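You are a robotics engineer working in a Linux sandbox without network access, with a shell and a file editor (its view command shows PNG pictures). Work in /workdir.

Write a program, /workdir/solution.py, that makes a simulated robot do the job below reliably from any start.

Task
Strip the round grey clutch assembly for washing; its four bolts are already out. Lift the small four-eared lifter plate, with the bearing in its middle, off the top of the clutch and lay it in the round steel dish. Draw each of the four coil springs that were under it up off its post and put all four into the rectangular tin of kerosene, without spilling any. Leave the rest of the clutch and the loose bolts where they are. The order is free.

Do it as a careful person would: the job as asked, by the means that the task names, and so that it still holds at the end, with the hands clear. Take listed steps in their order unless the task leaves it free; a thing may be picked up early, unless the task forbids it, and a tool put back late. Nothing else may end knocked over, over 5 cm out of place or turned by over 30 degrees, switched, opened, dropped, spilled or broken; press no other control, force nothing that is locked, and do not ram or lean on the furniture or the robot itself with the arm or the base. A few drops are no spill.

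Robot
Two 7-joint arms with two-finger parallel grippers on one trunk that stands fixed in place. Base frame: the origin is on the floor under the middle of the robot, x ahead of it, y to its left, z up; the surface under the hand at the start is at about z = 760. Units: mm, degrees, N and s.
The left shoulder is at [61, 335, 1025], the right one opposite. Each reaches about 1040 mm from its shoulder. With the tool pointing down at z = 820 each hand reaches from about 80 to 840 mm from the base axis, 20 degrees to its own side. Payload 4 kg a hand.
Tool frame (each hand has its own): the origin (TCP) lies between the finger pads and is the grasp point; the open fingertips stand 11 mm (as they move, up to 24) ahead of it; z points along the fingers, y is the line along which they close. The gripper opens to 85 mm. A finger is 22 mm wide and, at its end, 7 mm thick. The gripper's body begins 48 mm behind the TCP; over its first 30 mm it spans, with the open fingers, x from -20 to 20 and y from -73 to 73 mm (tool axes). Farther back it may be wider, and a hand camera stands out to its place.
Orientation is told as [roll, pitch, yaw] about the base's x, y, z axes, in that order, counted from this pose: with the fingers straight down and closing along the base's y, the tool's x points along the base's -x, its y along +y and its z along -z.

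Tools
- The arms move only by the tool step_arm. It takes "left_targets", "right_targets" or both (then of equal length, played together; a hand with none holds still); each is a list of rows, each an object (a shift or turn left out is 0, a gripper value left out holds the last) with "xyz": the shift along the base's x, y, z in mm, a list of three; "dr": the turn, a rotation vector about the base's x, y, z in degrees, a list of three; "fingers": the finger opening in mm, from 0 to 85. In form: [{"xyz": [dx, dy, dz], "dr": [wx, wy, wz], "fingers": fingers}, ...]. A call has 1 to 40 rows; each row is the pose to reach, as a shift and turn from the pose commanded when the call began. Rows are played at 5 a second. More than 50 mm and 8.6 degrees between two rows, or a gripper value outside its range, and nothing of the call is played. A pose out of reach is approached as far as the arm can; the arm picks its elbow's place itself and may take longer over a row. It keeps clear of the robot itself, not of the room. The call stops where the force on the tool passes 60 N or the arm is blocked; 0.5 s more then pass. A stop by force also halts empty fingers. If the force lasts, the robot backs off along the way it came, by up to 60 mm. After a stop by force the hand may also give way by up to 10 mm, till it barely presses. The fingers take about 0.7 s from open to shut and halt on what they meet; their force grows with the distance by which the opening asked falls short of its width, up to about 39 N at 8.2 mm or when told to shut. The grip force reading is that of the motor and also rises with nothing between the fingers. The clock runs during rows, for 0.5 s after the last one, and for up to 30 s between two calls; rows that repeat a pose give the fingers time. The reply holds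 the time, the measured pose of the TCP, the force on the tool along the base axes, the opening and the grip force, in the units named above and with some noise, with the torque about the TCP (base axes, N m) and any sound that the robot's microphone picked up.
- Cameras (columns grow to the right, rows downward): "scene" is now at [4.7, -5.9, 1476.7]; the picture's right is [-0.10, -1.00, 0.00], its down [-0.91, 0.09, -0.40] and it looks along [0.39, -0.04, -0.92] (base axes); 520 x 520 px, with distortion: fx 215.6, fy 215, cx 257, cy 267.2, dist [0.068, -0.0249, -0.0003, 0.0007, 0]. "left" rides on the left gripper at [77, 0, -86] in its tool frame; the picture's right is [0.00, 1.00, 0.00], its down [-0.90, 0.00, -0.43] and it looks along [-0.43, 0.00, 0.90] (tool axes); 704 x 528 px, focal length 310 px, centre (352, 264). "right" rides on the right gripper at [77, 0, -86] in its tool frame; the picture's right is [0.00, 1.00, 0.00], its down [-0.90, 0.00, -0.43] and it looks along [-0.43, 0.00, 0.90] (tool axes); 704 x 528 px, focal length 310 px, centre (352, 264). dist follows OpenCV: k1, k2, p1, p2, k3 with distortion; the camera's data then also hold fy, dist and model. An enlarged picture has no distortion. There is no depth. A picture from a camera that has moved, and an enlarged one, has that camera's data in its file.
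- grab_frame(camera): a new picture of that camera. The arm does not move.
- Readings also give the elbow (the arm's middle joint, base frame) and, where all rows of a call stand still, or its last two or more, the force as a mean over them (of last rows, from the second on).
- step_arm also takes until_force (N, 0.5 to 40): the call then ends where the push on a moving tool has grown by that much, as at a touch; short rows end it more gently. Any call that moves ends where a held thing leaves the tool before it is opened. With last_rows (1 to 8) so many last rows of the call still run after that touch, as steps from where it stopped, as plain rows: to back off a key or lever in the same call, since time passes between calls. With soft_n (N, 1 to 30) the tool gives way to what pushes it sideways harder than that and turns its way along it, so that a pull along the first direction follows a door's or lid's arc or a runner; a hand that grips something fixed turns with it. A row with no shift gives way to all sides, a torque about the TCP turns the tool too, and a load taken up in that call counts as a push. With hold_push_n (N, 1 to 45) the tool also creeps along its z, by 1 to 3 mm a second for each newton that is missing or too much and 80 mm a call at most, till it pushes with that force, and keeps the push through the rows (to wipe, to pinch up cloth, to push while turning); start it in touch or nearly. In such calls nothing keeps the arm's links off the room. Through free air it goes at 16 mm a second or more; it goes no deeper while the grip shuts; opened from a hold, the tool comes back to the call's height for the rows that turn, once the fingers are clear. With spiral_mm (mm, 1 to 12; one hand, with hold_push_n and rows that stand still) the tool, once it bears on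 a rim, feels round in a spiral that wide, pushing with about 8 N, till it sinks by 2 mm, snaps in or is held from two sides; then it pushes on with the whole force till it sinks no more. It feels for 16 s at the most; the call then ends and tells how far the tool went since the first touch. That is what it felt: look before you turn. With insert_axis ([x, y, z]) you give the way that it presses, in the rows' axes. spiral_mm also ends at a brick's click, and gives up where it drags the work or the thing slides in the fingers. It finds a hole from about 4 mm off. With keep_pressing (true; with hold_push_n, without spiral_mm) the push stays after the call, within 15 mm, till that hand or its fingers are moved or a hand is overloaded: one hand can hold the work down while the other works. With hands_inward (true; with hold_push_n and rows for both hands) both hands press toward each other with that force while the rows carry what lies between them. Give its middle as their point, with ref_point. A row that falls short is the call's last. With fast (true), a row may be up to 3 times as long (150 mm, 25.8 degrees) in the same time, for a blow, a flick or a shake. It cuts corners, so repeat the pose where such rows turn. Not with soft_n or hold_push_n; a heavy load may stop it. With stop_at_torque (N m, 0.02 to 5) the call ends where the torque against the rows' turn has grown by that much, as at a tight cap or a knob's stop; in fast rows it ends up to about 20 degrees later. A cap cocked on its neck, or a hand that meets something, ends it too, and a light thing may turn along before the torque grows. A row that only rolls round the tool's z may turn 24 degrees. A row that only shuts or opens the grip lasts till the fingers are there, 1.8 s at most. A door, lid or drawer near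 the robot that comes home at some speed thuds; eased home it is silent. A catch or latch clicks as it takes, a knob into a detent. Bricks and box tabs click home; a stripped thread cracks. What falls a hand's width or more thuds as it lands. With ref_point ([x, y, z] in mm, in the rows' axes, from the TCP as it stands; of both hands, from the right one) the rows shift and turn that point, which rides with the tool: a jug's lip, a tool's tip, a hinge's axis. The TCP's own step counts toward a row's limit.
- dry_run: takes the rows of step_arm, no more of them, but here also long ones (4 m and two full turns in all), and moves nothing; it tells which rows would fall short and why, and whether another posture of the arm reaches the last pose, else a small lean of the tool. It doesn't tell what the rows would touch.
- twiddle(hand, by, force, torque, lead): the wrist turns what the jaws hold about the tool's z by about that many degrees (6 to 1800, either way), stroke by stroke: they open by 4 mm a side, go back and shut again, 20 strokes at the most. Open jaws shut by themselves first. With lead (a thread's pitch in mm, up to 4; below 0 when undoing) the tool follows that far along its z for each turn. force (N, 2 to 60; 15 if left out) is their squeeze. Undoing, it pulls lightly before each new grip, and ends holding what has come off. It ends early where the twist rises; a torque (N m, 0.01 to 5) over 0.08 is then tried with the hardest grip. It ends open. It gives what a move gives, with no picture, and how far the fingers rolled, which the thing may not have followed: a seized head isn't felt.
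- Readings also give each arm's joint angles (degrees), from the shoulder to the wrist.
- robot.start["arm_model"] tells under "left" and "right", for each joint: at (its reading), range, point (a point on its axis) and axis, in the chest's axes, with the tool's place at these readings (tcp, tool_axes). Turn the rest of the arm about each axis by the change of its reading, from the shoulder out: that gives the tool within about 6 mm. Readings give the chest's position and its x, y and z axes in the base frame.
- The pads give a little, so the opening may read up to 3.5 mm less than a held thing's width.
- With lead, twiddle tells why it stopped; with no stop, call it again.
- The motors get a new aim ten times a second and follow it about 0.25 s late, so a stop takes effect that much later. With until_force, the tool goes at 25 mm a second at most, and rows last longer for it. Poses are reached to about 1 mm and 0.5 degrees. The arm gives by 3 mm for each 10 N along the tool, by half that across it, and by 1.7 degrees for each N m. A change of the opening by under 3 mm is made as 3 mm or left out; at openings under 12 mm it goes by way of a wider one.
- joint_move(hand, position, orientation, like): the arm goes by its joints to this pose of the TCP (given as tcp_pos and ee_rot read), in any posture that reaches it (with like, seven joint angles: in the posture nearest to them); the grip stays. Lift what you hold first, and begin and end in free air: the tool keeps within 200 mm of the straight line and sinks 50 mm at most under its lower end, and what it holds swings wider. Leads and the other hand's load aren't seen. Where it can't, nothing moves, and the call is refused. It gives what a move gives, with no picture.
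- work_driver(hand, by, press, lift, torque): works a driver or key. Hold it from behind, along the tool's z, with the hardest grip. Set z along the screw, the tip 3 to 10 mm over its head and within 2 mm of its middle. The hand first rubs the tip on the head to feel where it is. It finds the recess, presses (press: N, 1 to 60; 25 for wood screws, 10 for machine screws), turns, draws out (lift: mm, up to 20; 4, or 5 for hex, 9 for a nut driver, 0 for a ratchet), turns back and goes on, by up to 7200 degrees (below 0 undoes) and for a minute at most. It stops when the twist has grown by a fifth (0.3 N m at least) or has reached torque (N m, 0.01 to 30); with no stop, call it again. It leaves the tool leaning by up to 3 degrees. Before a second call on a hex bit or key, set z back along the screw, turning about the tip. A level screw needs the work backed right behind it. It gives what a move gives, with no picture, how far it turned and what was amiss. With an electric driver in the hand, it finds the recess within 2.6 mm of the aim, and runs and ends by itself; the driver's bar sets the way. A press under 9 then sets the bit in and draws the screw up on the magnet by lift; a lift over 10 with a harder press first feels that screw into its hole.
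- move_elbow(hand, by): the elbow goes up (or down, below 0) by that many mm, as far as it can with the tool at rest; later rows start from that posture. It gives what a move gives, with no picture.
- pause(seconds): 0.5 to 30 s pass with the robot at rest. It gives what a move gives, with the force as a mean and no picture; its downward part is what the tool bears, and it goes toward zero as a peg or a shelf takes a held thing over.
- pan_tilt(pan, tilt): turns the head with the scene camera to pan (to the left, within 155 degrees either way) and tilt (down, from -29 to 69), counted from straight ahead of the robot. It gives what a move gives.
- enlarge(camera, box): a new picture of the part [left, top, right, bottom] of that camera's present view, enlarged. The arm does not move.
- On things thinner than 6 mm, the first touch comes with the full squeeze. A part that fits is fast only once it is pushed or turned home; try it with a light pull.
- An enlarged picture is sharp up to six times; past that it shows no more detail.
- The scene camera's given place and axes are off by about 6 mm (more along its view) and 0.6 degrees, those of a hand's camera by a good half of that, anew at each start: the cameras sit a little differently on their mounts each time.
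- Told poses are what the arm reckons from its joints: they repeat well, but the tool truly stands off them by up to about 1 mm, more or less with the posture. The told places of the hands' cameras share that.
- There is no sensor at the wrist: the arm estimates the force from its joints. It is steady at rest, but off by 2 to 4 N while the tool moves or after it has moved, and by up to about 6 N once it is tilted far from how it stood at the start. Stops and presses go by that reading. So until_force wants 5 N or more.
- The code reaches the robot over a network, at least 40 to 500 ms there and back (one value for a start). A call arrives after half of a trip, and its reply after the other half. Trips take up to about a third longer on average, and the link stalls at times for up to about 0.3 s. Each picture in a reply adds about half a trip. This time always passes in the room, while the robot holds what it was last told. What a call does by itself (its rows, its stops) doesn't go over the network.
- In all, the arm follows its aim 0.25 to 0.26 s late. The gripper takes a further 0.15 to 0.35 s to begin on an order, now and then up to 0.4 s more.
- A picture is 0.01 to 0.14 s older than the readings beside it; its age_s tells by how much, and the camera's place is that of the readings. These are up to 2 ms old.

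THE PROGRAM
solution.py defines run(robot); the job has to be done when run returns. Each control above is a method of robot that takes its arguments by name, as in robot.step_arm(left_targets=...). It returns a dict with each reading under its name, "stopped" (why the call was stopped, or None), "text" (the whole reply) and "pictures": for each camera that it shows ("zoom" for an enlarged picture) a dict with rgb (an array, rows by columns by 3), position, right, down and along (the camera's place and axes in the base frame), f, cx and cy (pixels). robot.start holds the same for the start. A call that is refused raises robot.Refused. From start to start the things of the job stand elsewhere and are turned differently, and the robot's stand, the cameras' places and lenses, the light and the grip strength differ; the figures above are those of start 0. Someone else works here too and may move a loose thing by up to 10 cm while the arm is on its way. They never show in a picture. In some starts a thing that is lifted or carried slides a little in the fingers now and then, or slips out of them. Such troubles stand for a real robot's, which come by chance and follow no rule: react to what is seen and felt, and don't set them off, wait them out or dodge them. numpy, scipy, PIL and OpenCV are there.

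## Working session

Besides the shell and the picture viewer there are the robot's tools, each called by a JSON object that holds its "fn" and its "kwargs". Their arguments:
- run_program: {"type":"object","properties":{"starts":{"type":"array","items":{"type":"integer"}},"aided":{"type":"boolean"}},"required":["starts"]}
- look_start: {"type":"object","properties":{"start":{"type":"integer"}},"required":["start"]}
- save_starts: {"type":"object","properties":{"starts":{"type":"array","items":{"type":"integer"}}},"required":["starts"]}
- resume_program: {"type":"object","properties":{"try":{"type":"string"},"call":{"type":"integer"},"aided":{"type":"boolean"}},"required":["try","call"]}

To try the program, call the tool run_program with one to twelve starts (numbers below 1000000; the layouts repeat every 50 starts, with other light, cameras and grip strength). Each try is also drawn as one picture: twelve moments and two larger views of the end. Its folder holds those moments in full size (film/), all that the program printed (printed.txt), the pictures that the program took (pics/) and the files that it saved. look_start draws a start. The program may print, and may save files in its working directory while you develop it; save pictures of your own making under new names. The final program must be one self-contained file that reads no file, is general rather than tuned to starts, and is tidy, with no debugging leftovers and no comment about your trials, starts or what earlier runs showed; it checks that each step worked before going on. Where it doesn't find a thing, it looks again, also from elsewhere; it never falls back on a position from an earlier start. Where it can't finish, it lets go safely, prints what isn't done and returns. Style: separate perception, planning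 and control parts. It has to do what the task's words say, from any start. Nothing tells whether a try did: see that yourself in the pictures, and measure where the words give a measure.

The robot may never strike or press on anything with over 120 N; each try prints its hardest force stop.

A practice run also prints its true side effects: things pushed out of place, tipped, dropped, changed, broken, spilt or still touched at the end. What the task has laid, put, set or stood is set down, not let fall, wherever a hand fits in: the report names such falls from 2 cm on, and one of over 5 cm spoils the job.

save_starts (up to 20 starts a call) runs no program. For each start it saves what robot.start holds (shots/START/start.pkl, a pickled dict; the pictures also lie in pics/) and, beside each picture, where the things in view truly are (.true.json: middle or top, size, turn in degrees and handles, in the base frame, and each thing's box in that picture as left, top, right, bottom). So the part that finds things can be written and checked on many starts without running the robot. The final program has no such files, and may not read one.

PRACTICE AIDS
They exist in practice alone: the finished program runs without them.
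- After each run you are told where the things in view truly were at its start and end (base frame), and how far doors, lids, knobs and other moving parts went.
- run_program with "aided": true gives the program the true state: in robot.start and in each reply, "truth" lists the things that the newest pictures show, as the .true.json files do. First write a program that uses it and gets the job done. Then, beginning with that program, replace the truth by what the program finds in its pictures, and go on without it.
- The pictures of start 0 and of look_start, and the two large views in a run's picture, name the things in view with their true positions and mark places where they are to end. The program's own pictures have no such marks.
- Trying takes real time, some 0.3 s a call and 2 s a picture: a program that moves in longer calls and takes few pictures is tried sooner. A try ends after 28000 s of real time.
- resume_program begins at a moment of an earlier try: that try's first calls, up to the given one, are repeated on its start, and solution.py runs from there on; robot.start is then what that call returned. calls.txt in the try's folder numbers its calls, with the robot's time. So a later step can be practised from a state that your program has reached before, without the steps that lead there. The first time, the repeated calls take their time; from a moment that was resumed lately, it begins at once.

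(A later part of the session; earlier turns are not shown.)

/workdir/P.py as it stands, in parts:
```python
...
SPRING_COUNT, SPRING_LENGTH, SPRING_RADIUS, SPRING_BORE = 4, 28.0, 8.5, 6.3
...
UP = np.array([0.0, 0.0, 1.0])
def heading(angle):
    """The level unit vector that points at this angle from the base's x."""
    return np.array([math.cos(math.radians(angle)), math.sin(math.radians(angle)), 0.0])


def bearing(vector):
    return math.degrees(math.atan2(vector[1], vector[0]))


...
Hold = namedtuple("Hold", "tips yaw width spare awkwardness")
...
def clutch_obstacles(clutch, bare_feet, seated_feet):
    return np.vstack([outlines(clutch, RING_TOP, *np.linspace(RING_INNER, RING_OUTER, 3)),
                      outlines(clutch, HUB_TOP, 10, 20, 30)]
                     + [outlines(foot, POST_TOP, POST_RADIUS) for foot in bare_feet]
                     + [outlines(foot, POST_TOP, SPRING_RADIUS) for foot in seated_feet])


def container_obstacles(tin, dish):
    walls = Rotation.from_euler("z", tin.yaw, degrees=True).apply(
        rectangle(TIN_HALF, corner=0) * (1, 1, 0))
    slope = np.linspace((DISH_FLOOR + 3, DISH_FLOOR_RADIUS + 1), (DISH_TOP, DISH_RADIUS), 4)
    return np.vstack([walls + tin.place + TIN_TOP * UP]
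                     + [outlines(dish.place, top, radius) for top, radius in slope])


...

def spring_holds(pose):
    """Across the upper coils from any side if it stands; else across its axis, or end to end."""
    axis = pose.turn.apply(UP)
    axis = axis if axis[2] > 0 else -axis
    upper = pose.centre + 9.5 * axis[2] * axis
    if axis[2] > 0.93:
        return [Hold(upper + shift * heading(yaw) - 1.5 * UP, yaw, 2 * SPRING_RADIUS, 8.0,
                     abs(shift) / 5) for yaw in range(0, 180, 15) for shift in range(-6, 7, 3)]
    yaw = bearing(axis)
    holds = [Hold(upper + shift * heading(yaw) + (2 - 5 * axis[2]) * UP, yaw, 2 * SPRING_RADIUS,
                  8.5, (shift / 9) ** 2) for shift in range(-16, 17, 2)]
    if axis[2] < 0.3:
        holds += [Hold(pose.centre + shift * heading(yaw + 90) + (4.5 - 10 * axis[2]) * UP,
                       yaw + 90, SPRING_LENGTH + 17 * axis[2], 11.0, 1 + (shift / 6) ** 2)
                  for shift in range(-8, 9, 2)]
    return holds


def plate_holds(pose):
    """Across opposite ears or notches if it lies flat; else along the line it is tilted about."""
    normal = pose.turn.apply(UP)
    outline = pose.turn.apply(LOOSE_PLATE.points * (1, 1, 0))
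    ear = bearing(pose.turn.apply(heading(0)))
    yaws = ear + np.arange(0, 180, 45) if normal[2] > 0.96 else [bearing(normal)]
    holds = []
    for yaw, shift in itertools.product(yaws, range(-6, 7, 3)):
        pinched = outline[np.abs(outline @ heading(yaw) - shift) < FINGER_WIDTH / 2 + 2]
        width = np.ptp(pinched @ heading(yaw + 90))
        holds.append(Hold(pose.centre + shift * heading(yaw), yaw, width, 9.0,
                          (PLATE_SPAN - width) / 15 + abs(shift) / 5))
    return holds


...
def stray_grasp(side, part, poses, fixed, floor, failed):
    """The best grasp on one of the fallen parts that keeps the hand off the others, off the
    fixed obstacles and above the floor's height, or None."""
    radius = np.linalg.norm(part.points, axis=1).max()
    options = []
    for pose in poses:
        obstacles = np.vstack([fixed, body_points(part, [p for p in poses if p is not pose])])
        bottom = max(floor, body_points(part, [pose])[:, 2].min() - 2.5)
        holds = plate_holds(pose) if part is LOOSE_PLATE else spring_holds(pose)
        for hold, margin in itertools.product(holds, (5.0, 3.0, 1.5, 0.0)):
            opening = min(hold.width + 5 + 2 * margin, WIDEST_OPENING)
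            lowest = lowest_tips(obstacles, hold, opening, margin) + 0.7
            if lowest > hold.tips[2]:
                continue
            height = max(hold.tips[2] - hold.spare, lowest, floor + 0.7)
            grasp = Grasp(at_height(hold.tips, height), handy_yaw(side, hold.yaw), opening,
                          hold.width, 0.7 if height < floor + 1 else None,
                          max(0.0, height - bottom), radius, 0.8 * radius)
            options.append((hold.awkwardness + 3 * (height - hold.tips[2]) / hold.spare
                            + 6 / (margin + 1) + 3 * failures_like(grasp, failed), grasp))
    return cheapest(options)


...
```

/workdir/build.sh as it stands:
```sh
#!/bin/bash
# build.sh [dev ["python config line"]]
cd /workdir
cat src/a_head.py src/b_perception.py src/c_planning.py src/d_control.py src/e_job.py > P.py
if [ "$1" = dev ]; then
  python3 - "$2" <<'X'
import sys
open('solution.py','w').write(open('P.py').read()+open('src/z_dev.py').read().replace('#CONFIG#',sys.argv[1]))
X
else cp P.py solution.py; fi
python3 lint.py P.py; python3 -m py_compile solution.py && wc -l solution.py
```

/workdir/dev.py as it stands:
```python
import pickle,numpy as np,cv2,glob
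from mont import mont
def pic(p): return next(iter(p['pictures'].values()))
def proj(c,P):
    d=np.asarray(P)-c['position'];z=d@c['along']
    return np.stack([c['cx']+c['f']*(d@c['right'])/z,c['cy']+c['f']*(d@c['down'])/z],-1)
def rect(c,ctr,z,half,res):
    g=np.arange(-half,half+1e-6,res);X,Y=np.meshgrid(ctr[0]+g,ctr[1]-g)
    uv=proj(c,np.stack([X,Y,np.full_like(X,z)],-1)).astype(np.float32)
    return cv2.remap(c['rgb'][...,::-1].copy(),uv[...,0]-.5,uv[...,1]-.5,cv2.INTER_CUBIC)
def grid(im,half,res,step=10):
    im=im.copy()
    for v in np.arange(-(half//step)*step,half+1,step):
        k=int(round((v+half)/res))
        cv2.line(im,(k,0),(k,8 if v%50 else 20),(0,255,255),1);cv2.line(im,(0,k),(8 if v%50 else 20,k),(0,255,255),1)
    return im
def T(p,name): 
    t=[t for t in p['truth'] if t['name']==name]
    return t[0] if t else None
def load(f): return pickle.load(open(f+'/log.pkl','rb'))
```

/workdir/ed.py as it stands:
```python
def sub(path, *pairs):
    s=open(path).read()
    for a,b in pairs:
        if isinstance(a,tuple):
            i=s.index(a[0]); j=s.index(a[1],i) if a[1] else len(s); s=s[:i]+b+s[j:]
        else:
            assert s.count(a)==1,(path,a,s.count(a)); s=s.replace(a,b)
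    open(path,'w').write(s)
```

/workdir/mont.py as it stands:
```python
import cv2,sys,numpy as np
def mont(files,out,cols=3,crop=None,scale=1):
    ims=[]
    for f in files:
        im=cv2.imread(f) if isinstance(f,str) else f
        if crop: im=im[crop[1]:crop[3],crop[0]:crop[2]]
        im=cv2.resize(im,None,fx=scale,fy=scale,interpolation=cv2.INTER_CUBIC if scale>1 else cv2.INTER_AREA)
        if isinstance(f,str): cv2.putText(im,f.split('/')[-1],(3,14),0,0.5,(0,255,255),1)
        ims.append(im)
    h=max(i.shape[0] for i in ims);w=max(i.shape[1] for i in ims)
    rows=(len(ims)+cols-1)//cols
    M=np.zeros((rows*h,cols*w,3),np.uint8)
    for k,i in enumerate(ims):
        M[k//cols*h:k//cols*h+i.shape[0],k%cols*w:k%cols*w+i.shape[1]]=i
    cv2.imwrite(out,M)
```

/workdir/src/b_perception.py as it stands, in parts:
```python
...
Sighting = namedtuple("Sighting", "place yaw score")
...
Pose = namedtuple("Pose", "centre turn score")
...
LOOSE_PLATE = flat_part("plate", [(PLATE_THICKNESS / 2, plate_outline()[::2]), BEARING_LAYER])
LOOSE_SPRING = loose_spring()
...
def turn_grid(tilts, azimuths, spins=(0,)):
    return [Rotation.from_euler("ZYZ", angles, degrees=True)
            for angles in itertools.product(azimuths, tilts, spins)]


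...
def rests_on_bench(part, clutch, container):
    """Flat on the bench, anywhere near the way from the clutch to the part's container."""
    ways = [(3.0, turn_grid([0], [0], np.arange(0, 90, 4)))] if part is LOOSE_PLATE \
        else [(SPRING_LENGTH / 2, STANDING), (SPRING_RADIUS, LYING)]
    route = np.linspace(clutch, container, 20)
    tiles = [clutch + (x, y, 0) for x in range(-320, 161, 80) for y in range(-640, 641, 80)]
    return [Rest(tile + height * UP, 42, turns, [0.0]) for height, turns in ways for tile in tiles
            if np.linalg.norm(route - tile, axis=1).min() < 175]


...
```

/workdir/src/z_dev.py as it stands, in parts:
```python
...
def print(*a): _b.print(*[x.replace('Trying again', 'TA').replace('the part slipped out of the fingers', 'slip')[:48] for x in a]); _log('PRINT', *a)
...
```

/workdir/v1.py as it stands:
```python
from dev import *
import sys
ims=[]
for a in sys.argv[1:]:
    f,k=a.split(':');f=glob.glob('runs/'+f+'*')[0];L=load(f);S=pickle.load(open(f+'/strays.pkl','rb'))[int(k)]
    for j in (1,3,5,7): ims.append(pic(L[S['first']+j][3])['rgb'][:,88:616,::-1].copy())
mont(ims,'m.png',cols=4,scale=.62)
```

{"fn": "run_program", "kwargs": {"starts": [201,202,203,204,205,206], "aided": true}}

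```text
start 201: the program ran to its end; ended at 327 s after 187 calls; force stops 0; side effects: none; picture: runs/020_start201/film.png
truly, at the start (base frame, mm): clutch lifter plate middle [650.0, -51.0, 804.0], turned -90.0 degrees; parts dish top [747.0, -420.0, 774.0], turned -141.0 degrees; kerosene wash tin middle [618.0, 293.0, 797.0], turned 150.0 degrees; worn clutch spring middle [632.0, -32.0, 785.0], turned -90.0 degrees; worn clutch spring middle [632.0, -69.0, 785.0], turned -90.0 degrees; lifter bearing ring middle [650.0, -50.0, 804.0], turned to 0.0 degrees (shut 0.0, open 360.0); ribbed clutch hub middle [650.0, -50.0, 778.0], turned -90.0 degrees; steel parts dish middle [747.0, -420.0, 781.0], turned -141.0 degrees; clutch pressure plate middle [650.0, -50.0, 780.0], turned -90.0 degrees
truly, at the end (base frame, mm): clutch lifter plate middle [747.0, -421.0, 778.0], turned -90.0 degrees; parts dish top [747.0, -420.0, 774.0], turned -141.0 degrees; kerosene wash tin middle [618.0, 293.0, 797.0], turned 150.0 degrees; worn clutch spring middle [652.0, 300.0, 772.0], turned -147.0 degrees; lifter bearing ring middle [747.0, -420.0, 778.0], turned to -0.0 degrees (shut 0.0, open 360.0)
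truly, parts that move: lifter bearing ring turns from 0 (shut) to 360 (open) degrees: 0 at the start, 0 to 0 on the way, -0 at the end; main bearing ring turns from 0 (shut) to 360 (open) degrees: 0 at the start, 0 to 0 on the way, 0 at the end; connecting rod turns from 0 (shut) to 360 (open) degrees: 0 at the start, 0 to 0 on the way, 0 at the end; lower bearing ring turns from 0 (shut) to 360 (open) degrees: 0 at the start, 0 to 0 on the way, 0 at the end
inj 2
TA: slip.
inj 22
TA: slip.
  at  | true -55,-33,7 t90
  at  | true -55,-33,7 t90
  at -56,-31,8 t86 0.94 | true -55,-33,7 t90
TA: the fingers didn't shut on the part.
  at -109,-17,8 t87 0.99 | true -110,-18,7 t90
Done: the lifter plate lies in the dish and the 
clock 326.6 calls 187

start 202: the program ran to its end; ended at 309 s after 185 calls; force stops 0; side effects: none; picture: runs/020_start202/film.png
truly, at the start (base frame, mm): clutch lifter plate middle [650.0, -1.0, 804.0], turned -90.0 degrees; parts dish top [667.0, -313.0, 774.0], turned 146.0 degrees; worn clutch spring middle [668.0, -19.0, 785.0], turned -90.0 degrees; kerosene wash tin middle [589.0, 334.0, 797.0], turned -22.0 degrees; worn clutch spring middle [668.0, 18.0, 785.0], turned -90.0 degrees; worn clutch spring middle [632.0, 18.0, 785.0], turned -90.0 degrees; worn clutch spring middle [632.0, -19.0, 785.0], turned -90.0 degrees; lifter bearing ring middle [650.0, 0.0, 804.0], turned to 0.0 degrees (shut 0.0, open 360.0); steel parts dish middle [667.0, -313.0, 781.0], turned 146.0 degrees; ribbed clutch hub middle [650.0, 0.0, 778.0], turned -90.0 degrees; clutch pressure plate middle [650.0, 0.0, 780.0], turned -90.0 degrees
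truly, at the end (base frame, mm): clutch lifter plate middle [667.0, -315.0, 778.0], turned -90.0 degrees; parts dish top [667.0, -313.0, 774.0], turned 146.0 degrees; kerosene wash tin middle [589.0, 334.0, 797.0], turned -22.0 degrees; worn clutch spring middle [623.0, 342.0, 772.0], turned 170.0 degrees; lifter bearing ring middle [667.0, -314.0, 778.0], turned to -0.0 degrees (shut 0.0, open 360.0); steel parts dish middle [667.0, -313.0, 781.0], turned 146.0 degrees
truly, parts that move: lifter bearing ring turns from 0 (shut) to 360 (open) degrees: 0 at the start, 0 to 0 on the way, -0 at the end; main bearing ring turns from 0 (shut) to 360 (open) degrees: 0 at the start, 0 to 0 on the way, 0 at the end; connecting rod turns from 0 (shut) to 360 (open) degrees: 0 at the start, 0 to 0 on the way, 0 at the end; lower bearing ring turns from 0 (shut) to 360 (open) degrees: 0 at the start, 0 to 0 on the way, 0 at the end
inj 5
TA: slip.
  at -27,44,41 t87 0.89 | true -28,43,38 t90
inj 10
TA: slip.
  at 16,45,39 t86 0.81 | true 15,42,38 t90
inj 22
TA: slip.
  at  | true -66,9,7 t90
  at  | true -66,9,7 t90
  at -66,10,8 t90 0.88 | true -66,9,7 t90
Done: the lifter plate lies in the dish and the 
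clock 309.1 calls 185

start 203: the program ran to its end; ended at 205 s after 111 calls; force stops 0; side effects: none; picture: runs/020_start203/film.png
truly, at the start (base frame, mm): clutch lifter plate middle [650.0, 49.0, 804.0], turned -90.0 degrees; parts dish top [593.0, -316.0, 774.0], turned 113.0 degrees; kerosene wash tin middle [615.0, 320.0, 797.0], turned 74.0 degrees; worn clutch spring middle [668.0, 68.0, 785.0], turned -90.0 degrees; worn clutch spring middle [632.0, 68.0, 785.0], turned -90.0 degrees; worn clutch spring middle [632.0, 31.0, 785.0], turned -90.0 degrees; steel parts dish middle [593.0, -316.0, 781.0], turned 113.0 degrees
truly, at the end (base frame, mm): clutch lifter plate middle [592.0, -318.0, 778.0], turned -87.0 degrees; parts dish top [593.0, -316.0, 774.0], turned 113.0 degrees; kerosene wash tin middle [615.0, 320.0, 797.0], turned 74.0 degrees; lifter bearing ring middle [592.0, -318.0, 778.0], turned to -0.1 degrees (shut 0.0, open 360.0); steel parts dish middle [593.0, -316.0, 781.0], turned 113.0 degrees
truly, parts that move: lifter bearing ring turns from 0 (shut) to 360 (open) degrees: 0 at the start, -0.1 to 0 on the way, -0.1 at the end; main bearing ring turns from 0 (shut) to 360 (open) degrees: 0 at the start, 0 to 0 on the way, 0 at the end; connecting rod turns from 0 (shut) to 360 (open) degrees: 0 at the start, 0 to 0 on the way, 0 at the end; lower bearing ring turns from 0 (shut) to 360 (open) degrees: 0 at the start, 0 to 0 on the way, 0 at the end
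19 rise/slide [651.1, 49.6, 828.8] ['stopped in row 1 (right hand): the held thing left the tool; the comma']
20 _check_load/set_fingers [651.3, 49.6, 831.4] ['stopped in row 1 (right hand): the held thing left the tool; the comma']
TA: slip.
Done: the lifter plate lies in the dish and the 
clock 204.6 calls 111

start 204: the program ran to its end; ended at 377 s after 225 calls; force stops 0; side effects: none; picture: runs/020_start204/film.png
truly, at the start (base frame, mm): clutch lifter plate middle [550.0, 49.0, 804.0], turned -90.0 degrees; parts dish top [653.0, -257.0, 774.0], turned -130.0 degrees; worn clutch spring middle [568.0, 32.0, 785.0], turned -90.0 degrees; kerosene wash tin middle [596.0, 307.0, 797.0], turned 176.0 degrees; worn clutch spring middle [568.0, 68.0, 785.0], turned -90.0 degrees; worn clutch spring middle [532.0, 68.0, 785.0], turned -90.0 degrees; worn clutch spring middle [532.0, 32.0, 785.0], turned -90.0 degrees; lifter bearing ring middle [550.0, 50.0, 804.0], turned to 0.0 degrees (shut 0.0, open 360.0); ribbed clutch hub middle [550.0, 50.0, 778.0], turned -90.0 degrees; clutch pressure plate middle [550.0, 50.0, 780.0], turned -90.0 degrees; steel parts dish middle [653.0, -257.0, 781.0], turned -130.0 degrees; clutch bolt middle [690.0, -69.0, 771.0], turned -90.0 degrees; clutch bolt middle [728.0, -113.0, 765.0], turned -5.0 degrees
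truly, at the end (base frame, mm): clutch lifter plate middle [651.0, -259.0, 778.0], turned -92.0 degrees; parts dish top [653.0, -257.0, 774.0], turned -130.0 degrees; kerosene wash tin middle [596.0, 307.0, 797.0], turned 176.0 degrees; worn clutch spring middle [629.0, 341.0, 772.0], turned 152.0 degrees; lifter bearing ring middle [651.0, -258.0, 778.0], turned to 0.0 degrees (shut 0.0, open 360.0); steel parts dish middle [653.0, -257.0, 781.0], turned -130.0 degrees
truly, parts that move: lifter bearing ring turns from 0 (shut) to 360 (open) degrees: 0 at the start, 0 to 0 on the way, 0 at the end; main bearing ring turns from 0 (shut) to 360 (open) degrees: 0 at the start, 0 to 0 on the way, 0 at the end; connecting rod turns from 0 (shut) to 360 (open) degrees: 0 at the start, 0 to 0 on the way, 0 at the end; lower bearing ring turns from 0 (shut) to 360 (open) degrees: 0 at the start, 0 to 0 on the way, 0 at the end
inj 15
TA: slip.
  at -16,150,10 t87 1.00 | true -16,151,7 t90
TA: there is no room for the fingers round a spr
  at -17,150,10 t87 1.00 | true -17,151,7 t90
TA: there is no room for the fingers round a spr
  at -17,150,8 t88 0.99 | true -16,151,7 t90
Done: the lifter plate lies in the dish and the 
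clock 376.4 calls 225

start 205: the program ran to its end; ended at 409 s after 254 calls; force stops 0; side effects: none; picture: runs/020_start205/film.png
truly, at the start (base frame, mm): clutch lifter plate middle [600.0, -1.0, 804.0], turned -90.0 degrees; parts dish top [515.0, -155.0, 774.0], turned 2.0 degrees; worn clutch spring middle [618.0, -19.0, 785.0], turned -90.0 degrees; kerosene wash tin middle [530.0, 317.0, 797.0], turned -131.0 degrees; worn clutch spring middle [618.0, 18.0, 785.0], turned -90.0 degrees; worn clutch spring middle [582.0, 18.0, 785.0], turned -90.0 degrees; worn clutch spring middle [582.0, -19.0, 785.0], turned -90.0 degrees; steel parts dish middle [515.0, -155.0, 781.0], turned 2.0 degrees; lifter bearing ring middle [600.0, 0.0, 804.0], turned to 0.0 degrees (shut 0.0, open 360.0); ribbed clutch hub middle [600.0, 0.0, 778.0], turned -90.0 degrees; clutch pressure plate middle [600.0, 0.0, 780.0], turned -90.0 degrees; clutch bolt middle [740.0, -119.0, 771.0], turned -90.0 degrees
truly, at the end (base frame, mm): clutch lifter plate middle [516.0, -163.0, 778.0], turned -88.0 degrees; parts dish top [516.0, -160.0, 774.0], turned 5.0 degrees; kerosene wash tin middle [530.0, 317.0, 797.0], turned -131.0 degrees; worn clutch spring middle [548.0, 274.0, 772.0], turned 44.0 degrees
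truly, parts that move: lifter bearing ring turns from 0 (shut) to 360 (open) degrees: 0 at the start, 0 to 0 on the way, -0 at the end; main bearing ring turns from 0 (shut) to 360 (open) degrees: 0 at the start, 0 to 0 on the way, 0 at the end; connecting rod turns from 0 (shut) to 360 (open) degrees: 0 at the start, 0 to 0 on the way, 0 at the end; lower bearing ring turns from 0 (shut) to 360 (open) degrees: 0 at the start, 0 to 0 on the way, 0 at the end
inj 23
TA: slip.
  at -20,33,46 t0 0.71 | true -20,33,45 t0
inj 25
TA: slip.
  at 13,39,47 t0 0.73 | true 12,40,45 t0
inj 23
TA: slip.
  at -27,-6,36 t56 0.76 | true -28,-7,33 t52
  at -25,-3,34 t58 0.78 | true -28,-7,33 t52
TA: there is no room for the fingers round a spr
  at -27,-6,35 t54 0.79 | true -28,-7,33 t52
176 travel/glide [553.4, 164.5, 880.7] ['stopped in row 7 (left hand): the held thing left the tool; the comman']
TA: slip.
  at -129,-84,8 t85 0.83 | true -129,-85,7 t90
TA: the fingers didn't shut on the part.
  at -131,-87,8 t82 0.78 | true -130,-89,7 t90
Done: the lifter plate lies in the dish and the 
clock 408.5 calls 254

start 206: the program ran to its end; ended at 281 s after 150 calls; force stops 0; side effects: none; picture: runs/020_start206/film.png
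truly, at the start (base frame, mm): clutch lifter plate middle [550.0, -51.0, 804.0], turned -90.0 degrees; parts dish top [425.0, -406.0, 774.0], turned -175.0 degrees; worn clutch spring middle [568.0, -69.0, 785.0], turned -90.0 degrees; kerosene wash tin middle [467.0, 185.0, 797.0], turned 9.0 degrees; worn clutch spring middle [568.0, -32.0, 785.0], turned -90.0 degrees; worn clutch spring middle [532.0, -32.0, 785.0], turned -90.0 degrees; worn clutch spring middle [532.0, -68.0, 785.0], turned -90.0 degrees; steel parts dish middle [425.0, -406.0, 781.0], turned -175.0 degrees; lifter bearing ring middle [550.0, -50.0, 804.0], turned to 0.0 degrees (shut 0.0, open 360.0); ribbed clutch hub middle [550.0, -50.0, 778.0], turned -90.0 degrees; clutch pressure plate middle [550.0, -50.0, 780.0], turned -90.0 degrees; clutch bolt middle [690.0, -169.0, 771.0], turned -90.0 degrees; clutch bolt middle [728.0, -214.0, 765.0], turned -5.0 degrees; clutch bolt middle [753.0, -214.0, 765.0], turned 57.0 degrees; clutch bolt middle [756.0, -173.0, 765.0], turned 35.0 degrees
truly, at the end (base frame, mm): clutch lifter plate middle [420.0, -407.0, 778.0], turned -110.0 degrees; parts dish top [425.0, -406.0, 774.0], turned -175.0 degrees; worn clutch spring middle [449.0, 162.0, 778.0], turned -97.0 degrees; kerosene wash tin middle [467.0, 185.0, 797.0], turned 9.0 degrees; worn clutch spring middle [441.0, 197.0, 778.0], turned -130.0 degrees; lifter bearing ring middle [420.0, -406.0, 778.0], turned to -2.4 degrees (shut 0.0, open 360.0); steel parts dish middle [425.0, -406.0, 781.0], turned -175.0 degrees
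truly, parts that move: lifter bearing ring turns from 0 (shut) to 360 (open) degrees: 0 at the start, -2.4 to 0 on the way, -2.4 at the end; main bearing ring turns from 0 (shut) to 360 (open) degrees: 0 at the start, 0 to 0 on the way, 0 at the end; connecting rod turns from 0 (shut) to 360 (open) degrees: 0 at the start, 0 to 0 on the way, 0 at the end; lower bearing ring turns from 0 (shut) to 360 (open) degrees: 0 at the start, 0 to 0 on the way, 0 at the end
20 travel/glide [513.8, -153.4, 829.3] ['stopped in row 5 (right hand): the held thing left the tool; the comma']
TA: slip.
  at -23,-79,3 t0 0.78 | true -22,-79,3 t0
inj 19
TA: slip.
  at -24,6,34 t0 0.82 | true -25,4,32 t11
Done: the lifter plate lies in the dish and the 
clock 281.1 calls 150
```

```bash
cd /workdir && python3 - <<'E'
from dev import *
from P import *
for f in ('020_start204','020_start205','020_start201'):
    S=pickle.load(open('runs/'+f+'/strays.pkl','rb'))
    print(f,[(k,[(c.round().tolist(),round(bearing(R@UP)),round((R@UP)[2],2)) for c,R,s in x['result']]) for k,x in enumerate(S) if x['result']])
E
grep -h "GRASP spring" runs/020_start204/log.txt runs/020_start205/log.txt runs/020_start201/log.txt | grep -v "gap=0.8" | sed -E 's/np.float64//g; s/([0-9]\.[0-9])[0-9]+/\1/g' | cut -c20-140; grep "locate tin" runs/020_start204/log.txt | tail -1; python3 v1.py 020_start204:3 020_start205:3 020_start201:2
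```

```text
020_start204 [(4, [([533.0, 200.0, 771.0], 60, np.float64(-0.05))]), (6, [([533.0, 200.0, 771.0], 60, np.float64(-0.05))]), (8, [([532.0, 200.0, 770.0], 62, np.float64(-0.03))])]
020_start205 [(0, [([581.0, 33.0, 807.0], 0, np.float64(1.0))]), (1, [([614.0, 39.0, 808.0], 0, np.float64(1.0))]), (2, [([574.0, -6.0, 797.0], -125, np.float64(0.56))]), (3, [([576.0, -3.0, 795.0], -121, np.float64(0.53))]), (4, [([574.0, -6.0, 796.0], -118, np.float64(0.58))]), (6, [([472.0, -84.0, 770.0], 131, np.float64(0.07))]), (8, [([470.0, -87.0, 770.0], 131, np.float64(0.12))])]
020_start201 [(2, [([594.0, -82.0, 769.0], 124, np.float64(0.07))]), (4, [([540.0, -68.0, 769.0], 123, np.float64(0.05))])]
tips=array([524.8, 185.1 , 763.2 ]), yaw=61.9, opening=25.0, width=17.0, gap=None, hang=(1.8), radius=(14.8), leeway=(11.
tips=array([580.5,  32.8, 807.0]), yaw=180, opening=32.0, width=17.0, gap=None, hang=(14.3), radius=(14.8), leeway=(11.8)
tips=array([613.7,  38.8, 808.0]), yaw=180, opening=32.0, width=17.0, gap=None, hang=(14.3), radius=(14.8), leeway=(11.8)
tips=array([578.5,   2.5, 792.7]), yaw=61.7, opening=22.0, width=17.0, gap=None, hang=(9.4), radius=(14.8), leeway=(11.8)
tips=array([465.1, -76.1 , 769.7]), yaw=131.4, opening=28.0, width=17.0, gap=None, hang=(8.7), radius=(14.8), leeway=(11.
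tips=array([459.1, -74.1, 762.5]), yaw=131.4, opening=25.0, width=17.0, gap=None, hang=(1.5), radius=(14.8), leeway=(11.8
tips=array([587.3, -86.8, 762.2]), yaw=34.0, opening=(40.1), width=(29.1), gap=None, hang=(1.3), radius=(14.8), leeway=(1
tips=array([540.2, -67.6  , 762.6]), yaw=122.7, opening=32.0, width=17.0, gap=None, hang=(1.7), radius=(14.8), leeway=(11
    locate tin (array([599.4, 301.3, 761.4]), 176.2, 0.92) t0.4
```

View /workdir/m.png

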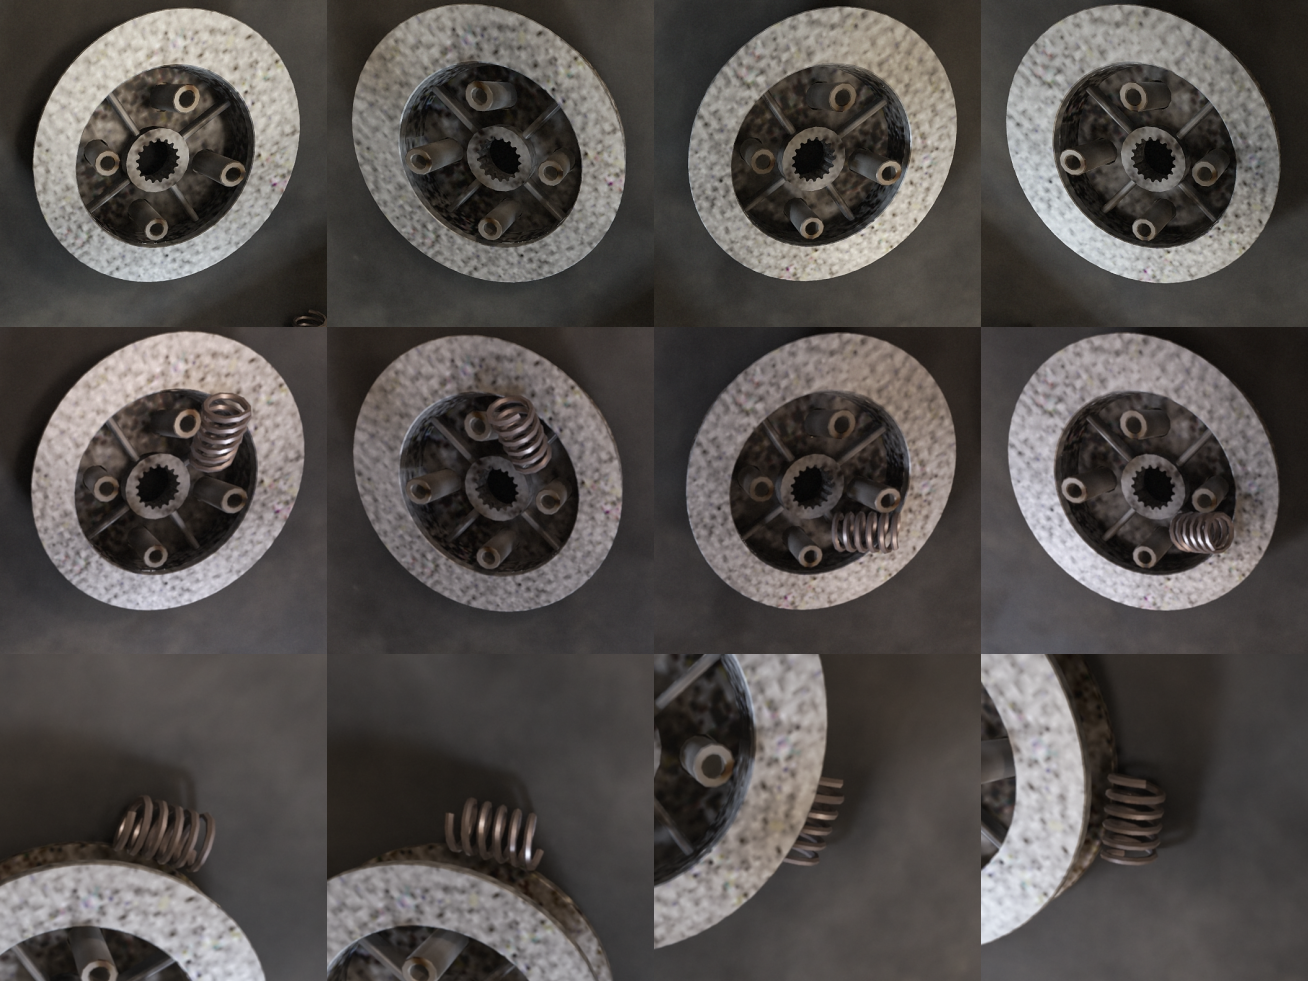

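```bash
cd /workdir && python3 - <<'E'
import json,glob,collections,numpy as np
R=collections.defaultdict(list)
for d in glob.glob('shots/*'):
    T={}
    for f in glob.glob(d+'/pics/*.true.json'):
        j=json.load(open(f)); j=j if isinstance(j,list) else j.get('things',j)
        for x in j: T.setdefault(x['name'],x)
    k='clutch lifter plate'
    if k not in T: continue
    key=lambda x: x.get('centre') or x.get('middle') or x.get('top')
    c=np.array(key(T[k]))
    for n,x in T.items():
        if key(x): R[n].append((np.array(key(x))-[c[0],c[1],760],x.get('size'),x.get('yaw')))
for n,v in R.items():
    p=np.array([a for a,_,_ in v])
    if np.linalg.norm(p[:,:2],axis=1).min()<900: print(n,len(v),p.min(0).round().tolist(),p.max(0).round().tolist(),v[0][1],v[0][2])
E
```

```text
clutch lifter plate 20 [0.0, 0.0, 44.0] [0.0, 0.0, 44.0] [54.0, 55.0, 8.0] -90.0
parts dish 20 [-173.0, -464.0, 14.0] [177.0, -93.0, 14.0] [94.0, 94.0] 113.0
kerosene wash tin 20 [-173.0, 187.0, 37.0] [46.0, 358.0, 37.0] [210.0, 170.0, 75.0] 74.0
worn clutch spring 20 [18.0, -18.0, 25.0] [18.0, 19.0, 25.0] [18.0, 16.0, 28.0] -90.0
lifter bearing ring 20 [0.0, 1.0, 44.0] [0.0, 1.0, 44.0] None None
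ribbed clutch hub 20 [0.0, 1.0, 18.0] [0.0, 1.0, 18.0] [112.0, 112.0, 26.0] -90.0
steel parts dish 14 [-173.0, -444.0, 21.0] [103.0, -93.0, 21.0] [150.0, 146.0, 42.0] 113.0
clutch pressure plate 19 [0.0, 1.0, 20.0] [0.0, 1.0, 20.0] [111.0, 111.0, 40.0] -90.0
clutch bolt 9 [140.0, -118.0, 11.0] [140.0, -118.0, 11.0] [13.0, 13.0, 22.0] -90.0
```

```bash
cd /workdir && python3 - <<'E'
from dev import *
import collections
R=collections.defaultdict(list)
for f in sorted(glob.glob('runs/01[5-9]*')+glob.glob('runs/020*')):
    T_={}
    for tag,cam,last,o in load(f):
        for x in o.get('truth',[]):
            if 'centre' in x: T_.setdefault(x['name'],x)
    c=np.array(T_['ribbed clutch hub']['centre'])
    for n,x in T_.items(): R[n].append((np.array(x['centre'])-[c[0],c[1],760],x.get('size'),x.get('yaw'),x.get('foot_top_z')))
for n,v in R.items():
    p=np.array([a[0] for a in v])
    if np.linalg.norm(p[:,:2],axis=1).min()<900 and v[0][1] and p[0,2]>-100 and 'clutch' not in n and 'dish' not in n: print(n,len(v),p.min(0).round().astype(int).tolist(),p.max(0).round().astype(int).tolist() if np.ptp(p,axis=0).max()>5 else '',v[0][1],v[0][2],v[0][3])
E
```

```text
kerosene wash tin 35 [-173, 186, 37] [46, 357, 37] [210.0, 170.0, 75.0] 74.0 [760.0, 835.0]
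crankshaft 35 [382, 76, 123]  [107.0, 107.0, 214.0] -90.0 [776.0, 990.0]
flywheel rotor 19 [382, 76, 26]  [109.0, 109.0, 45.0] -90.0 [763.0, 808.0]
cylinder head 10 [367, 243, 46]  [121.0, 159.0, 85.0] -93.0 [763.0, 848.0]
slide sandal 16 [448, -310, 38]  [270.0, 116.0, 75.0] -23.0 [760.0, 835.0]
low wooden stool 7 [-19, -880, 37]  [270.0, 190.0, 74.0] -107.0 [760.0, 834.0]
flattened carton 1 [471, 86, 2]  [584.0, 448.0, 3.0] -90.0 [760.0, 763.0]
```

```bash
cd /workdir && python3 - <<'E'
from ed import sub
sub('src/c_planning.py',(("def spring_holds","def plate_holds"),'''def spring_holds(pose):
    """Across the upper coils from any side if it stands. Else across its axis, or so nearly
    that the fingers can turn it straight; or end to end."""
    axis = pose.turn.apply(UP)
    axis = axis if axis[2] > 0 else -axis
    upper = pose.centre + 9.5 * axis[2] * axis
    if axis[2] > 0.93:
        return [Hold(upper + shift * heading(yaw) - 1.5 * UP, yaw, 2 * SPRING_RADIUS, 8.0,
                     abs(shift) / 5) for yaw in range(0, 180, 15) for shift in range(-6, 7, 3)]
    holds, shifts = [], range(-16, 17, 2)
    for twist, shift in itertools.product(range(-36, 37, 12), shifts):
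        yaw = bearing(axis) + twist
        width = np.abs(heading(twist)) @ (2 * SPRING_RADIUS, SPRING_LENGTH * (1 - axis[2]), 0)
        holds.append(Hold(upper + shift * heading(yaw) + (2 - 5 * axis[2]) * UP, yaw, width, 8.5,
                          (shift / 9) ** 2 + (twist / 22) ** 2))
    if axis[2] < 0.3:
        for twist, shift in itertools.product((-12, 0, 12), shifts):
            yaw = bearing(axis) + 90 + twist
            holds.append(Hold(pose.centre + shift * heading(yaw) + (4.5 - 10 * axis[2]) * UP, yaw,
                              SPRING_LENGTH + 17 * axis[2] + abs(twist) / 4, 11.0,
                              1 + (shift / 7) ** 2 + abs(twist) / 12))
    return holds


'''),
("max(0.0, height - bottom), radius, 0.8 * radius)","max(0.0, height - bottom), radius, max(radius, hold.width / 2))"))
sub('src/b_perception.py',("    route = np.linspace(clutch, container, 20)\n","    way = np.linspace(clutch, container, 20) - (30, 0, 0)\n"),("if np.linalg.norm(route - tile, axis=1).min() < 175]","if np.linalg.norm(way - tile, axis=1).min() < 205]"),
("    ways = [(3.0, turn_grid([0], [0], np.arange(0, 90, 4)))] if part is LOOSE_PLATE \\","    kinds = [(3.0, turn_grid([0], [0], np.arange(0, 90, 4)))] if part is LOOSE_PLATE \\"),("for height, turns in ways for tile in tiles","for height, turns in kinds for tile in tiles"))
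E
./build.sh dev "CONFIG.update(spring=3, p=.8, spring_at=(1095,1175))"; python3 - <<'E'
import sys; sys.path.insert(0,'/workdir')
from P import *
import time
tin=Sighting(np.array([596,307,760.]),0,1); dish=Sighting(np.array([653,-257,760.]),0,1)
ob=np.vstack([clutch_obstacles(np.array([550,50,760.]),[],[]),container_obstacles(tin,dish)])
for a in range(0,91,15):
    d=8.5*math.cos(math.radians(a))+14*math.sin(math.radians(a))
    for extra in (0,6):
        t=time.time();p=Pose(np.array([580,307-83.5-d-extra,768.5]),turn_grid([90],[a])[0],1)
        g=stray_grasp('left',LOOSE_SPRING,[p],ob,760,[])
        print(a,extra,g and ((g.tips-p.centre).round().tolist(),round(g.yaw),round(g.opening)),'%.1f'%(time.time()-t),end=' ; ')
    print()
E
```

```text
1519 solution.py
0 0 ([-16.0, 3.0, -6.0], 168, 33) 0.0 ; 0 6 ([0.0, -10.0, -6.0], 90, 39) 0.0 ; 
15 0 ([1.0, -14.0, -6.0], 93, 39) 0.0 ; 15 6 ([1.0, -10.0, -6.0], 93, 42) 0.0 ; 
30 0 None 0.0 ; 30 6 None 0.0 ; 
45 0 ([-3.0, -16.0, -6.0], 81, 38) 0.0 ; 45 6 ([-2.0, -12.0, -6.0], 81, 41) 0.0 ; 
60 0 ([-1.0, -14.0, -6.0], 84, 38) 0.0 ; 60 6 ([-1.0, -10.0, -6.0], 84, 42) 0.0 ; 
75 0 ([-1.0, -12.0, -6.0], 87, 33) 0.0 ; 75 6 ([-0.0, -8.0, -6.0], 87, 37) 0.0 ; 
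90 0 ([0.0, -10.0, -6.0], 90, 28) 0.0 ; 90 6 ([0.0, -6.0, -6.0], 90, 32) 0.0 ; 
```

```bash
cd /workdir; ls; cat build.sh; wc -l src/*.py; cat src/a_head.py
```

```text
P.py
__pycache__
aided2.py
ana.py
ana2.py
base.py
build.sh
data.py
data2.py
dev.py
ed.py
lint.py
m.png
m1.png
m2.png
m3.png
mont.py
pics
runs
shots
sites.pkl
solution.py
sp.py
src
src_bak1
src_bak2
start0
stats.py
strays.pkl
summ.py
t1.py
t10.py
t11.py
t12.py
t13.py
t14.py
t15.py
t16.py
t17.py
t18.py
t19.py
t2.py
t20.py
t21.py
t22.py
t3.py
t4.py
t5.py
t6.py
t7.py
t8.py
t9.py
v1.py
#!/bin/bash
# build.sh [dev ["python config line"]]
cd /workdir
cat src/a_head.py src/b_perception.py src/c_planning.py src/d_control.py src/e_job.py > P.py
if [ "$1" = dev ]; then
  python3 - "$2" <<'X'
import sys
open('solution.py','w').write(open('P.py').read()+open('src/z_dev.py').read().replace('#CONFIG#',sys.argv[1]))
X
else cp P.py solution.py; fi
python3 lint.py P.py; python3 -m py_compile solution.py && wc -l solution.py
   55 src/a_head.py
  454 src/b_perception.py
  310 src/c_planning.py
  159 src/d_control.py
  435 src/e_job.py
   61 src/y_collect.py
  106 src/z_dev.py
 1580 total
"""Strip a clutch: the lifter plate goes into the steel dish, the four springs into the tin.

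Units are mm, degrees and N; places are in the robot's base frame.
"""
import itertools
import math
from collections import namedtuple

import cv2
import numpy as np
from numpy.lib.stride_tricks import sliding_window_view
from scipy.ndimage import map_coordinates
from scipy.optimize import least_squares
from scipy.spatial.transform import Rotation

# ======================================================================================
# The parts. Heights count from the bench.
# ======================================================================================

NOMINAL_BENCH = 760.0

RING_TOP, RING_OUTER, RING_INNER = 31.0, 56.0, 37.4      # the bright top ring of the hub
POST_TOP, POST_CIRCLE, POST_RADIUS, POST_BORE = 40.0, 26.0, 5.0, 2.6
EAR_RADIUS, EAR_BORE, PLATE_DISC, PLATE_THICKNESS = 9.7, 3.2, 22.5, 4.0
PLATE_SPAN, BEARING_RADII = 2 * (POST_CIRCLE + EAR_RADIUS), (5.0, 7.2, 11.7, 14.0)
SPRING_COUNT, SPRING_LENGTH, SPRING_RADIUS, SPRING_BORE = 4, 28.0, 8.5, 6.3
SPRING_SEAT, SPRING_TURNS, HUB_TOP = 11.0, 5.35, 24.0
DISH_TOP, DISH_RADIUS, DISH_FLOOR, DISH_FLOOR_RADIUS = 42.0, 74.5, 14.0, 62.5
TIN_TOP, TIN_FLOOR, TIN_HALF = 75.0, 4.0, np.array([103.5, 83.5])

UP = np.array([0.0, 0.0, 1.0])


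def heading(angle):
    """The level unit vector that points at this angle from the base's x."""
    return np.array([math.cos(math.radians(angle)), math.sin(math.radians(angle)), 0.0])


def bearing(vector):
    return math.degrees(math.atan2(vector[1], vector[0]))


def at_height(point, z):
    return np.array([point[0], point[1], z], float)


def level_distance(a, b):
    return math.hypot(a[0] - b[0], a[1] - b[1])


def nearest_equivalent(angle, period, wanted):
    """Of the angles a whole number of periods from this one, the nearest to the wanted."""
    return angle + period * round((wanted - angle) / period)
```

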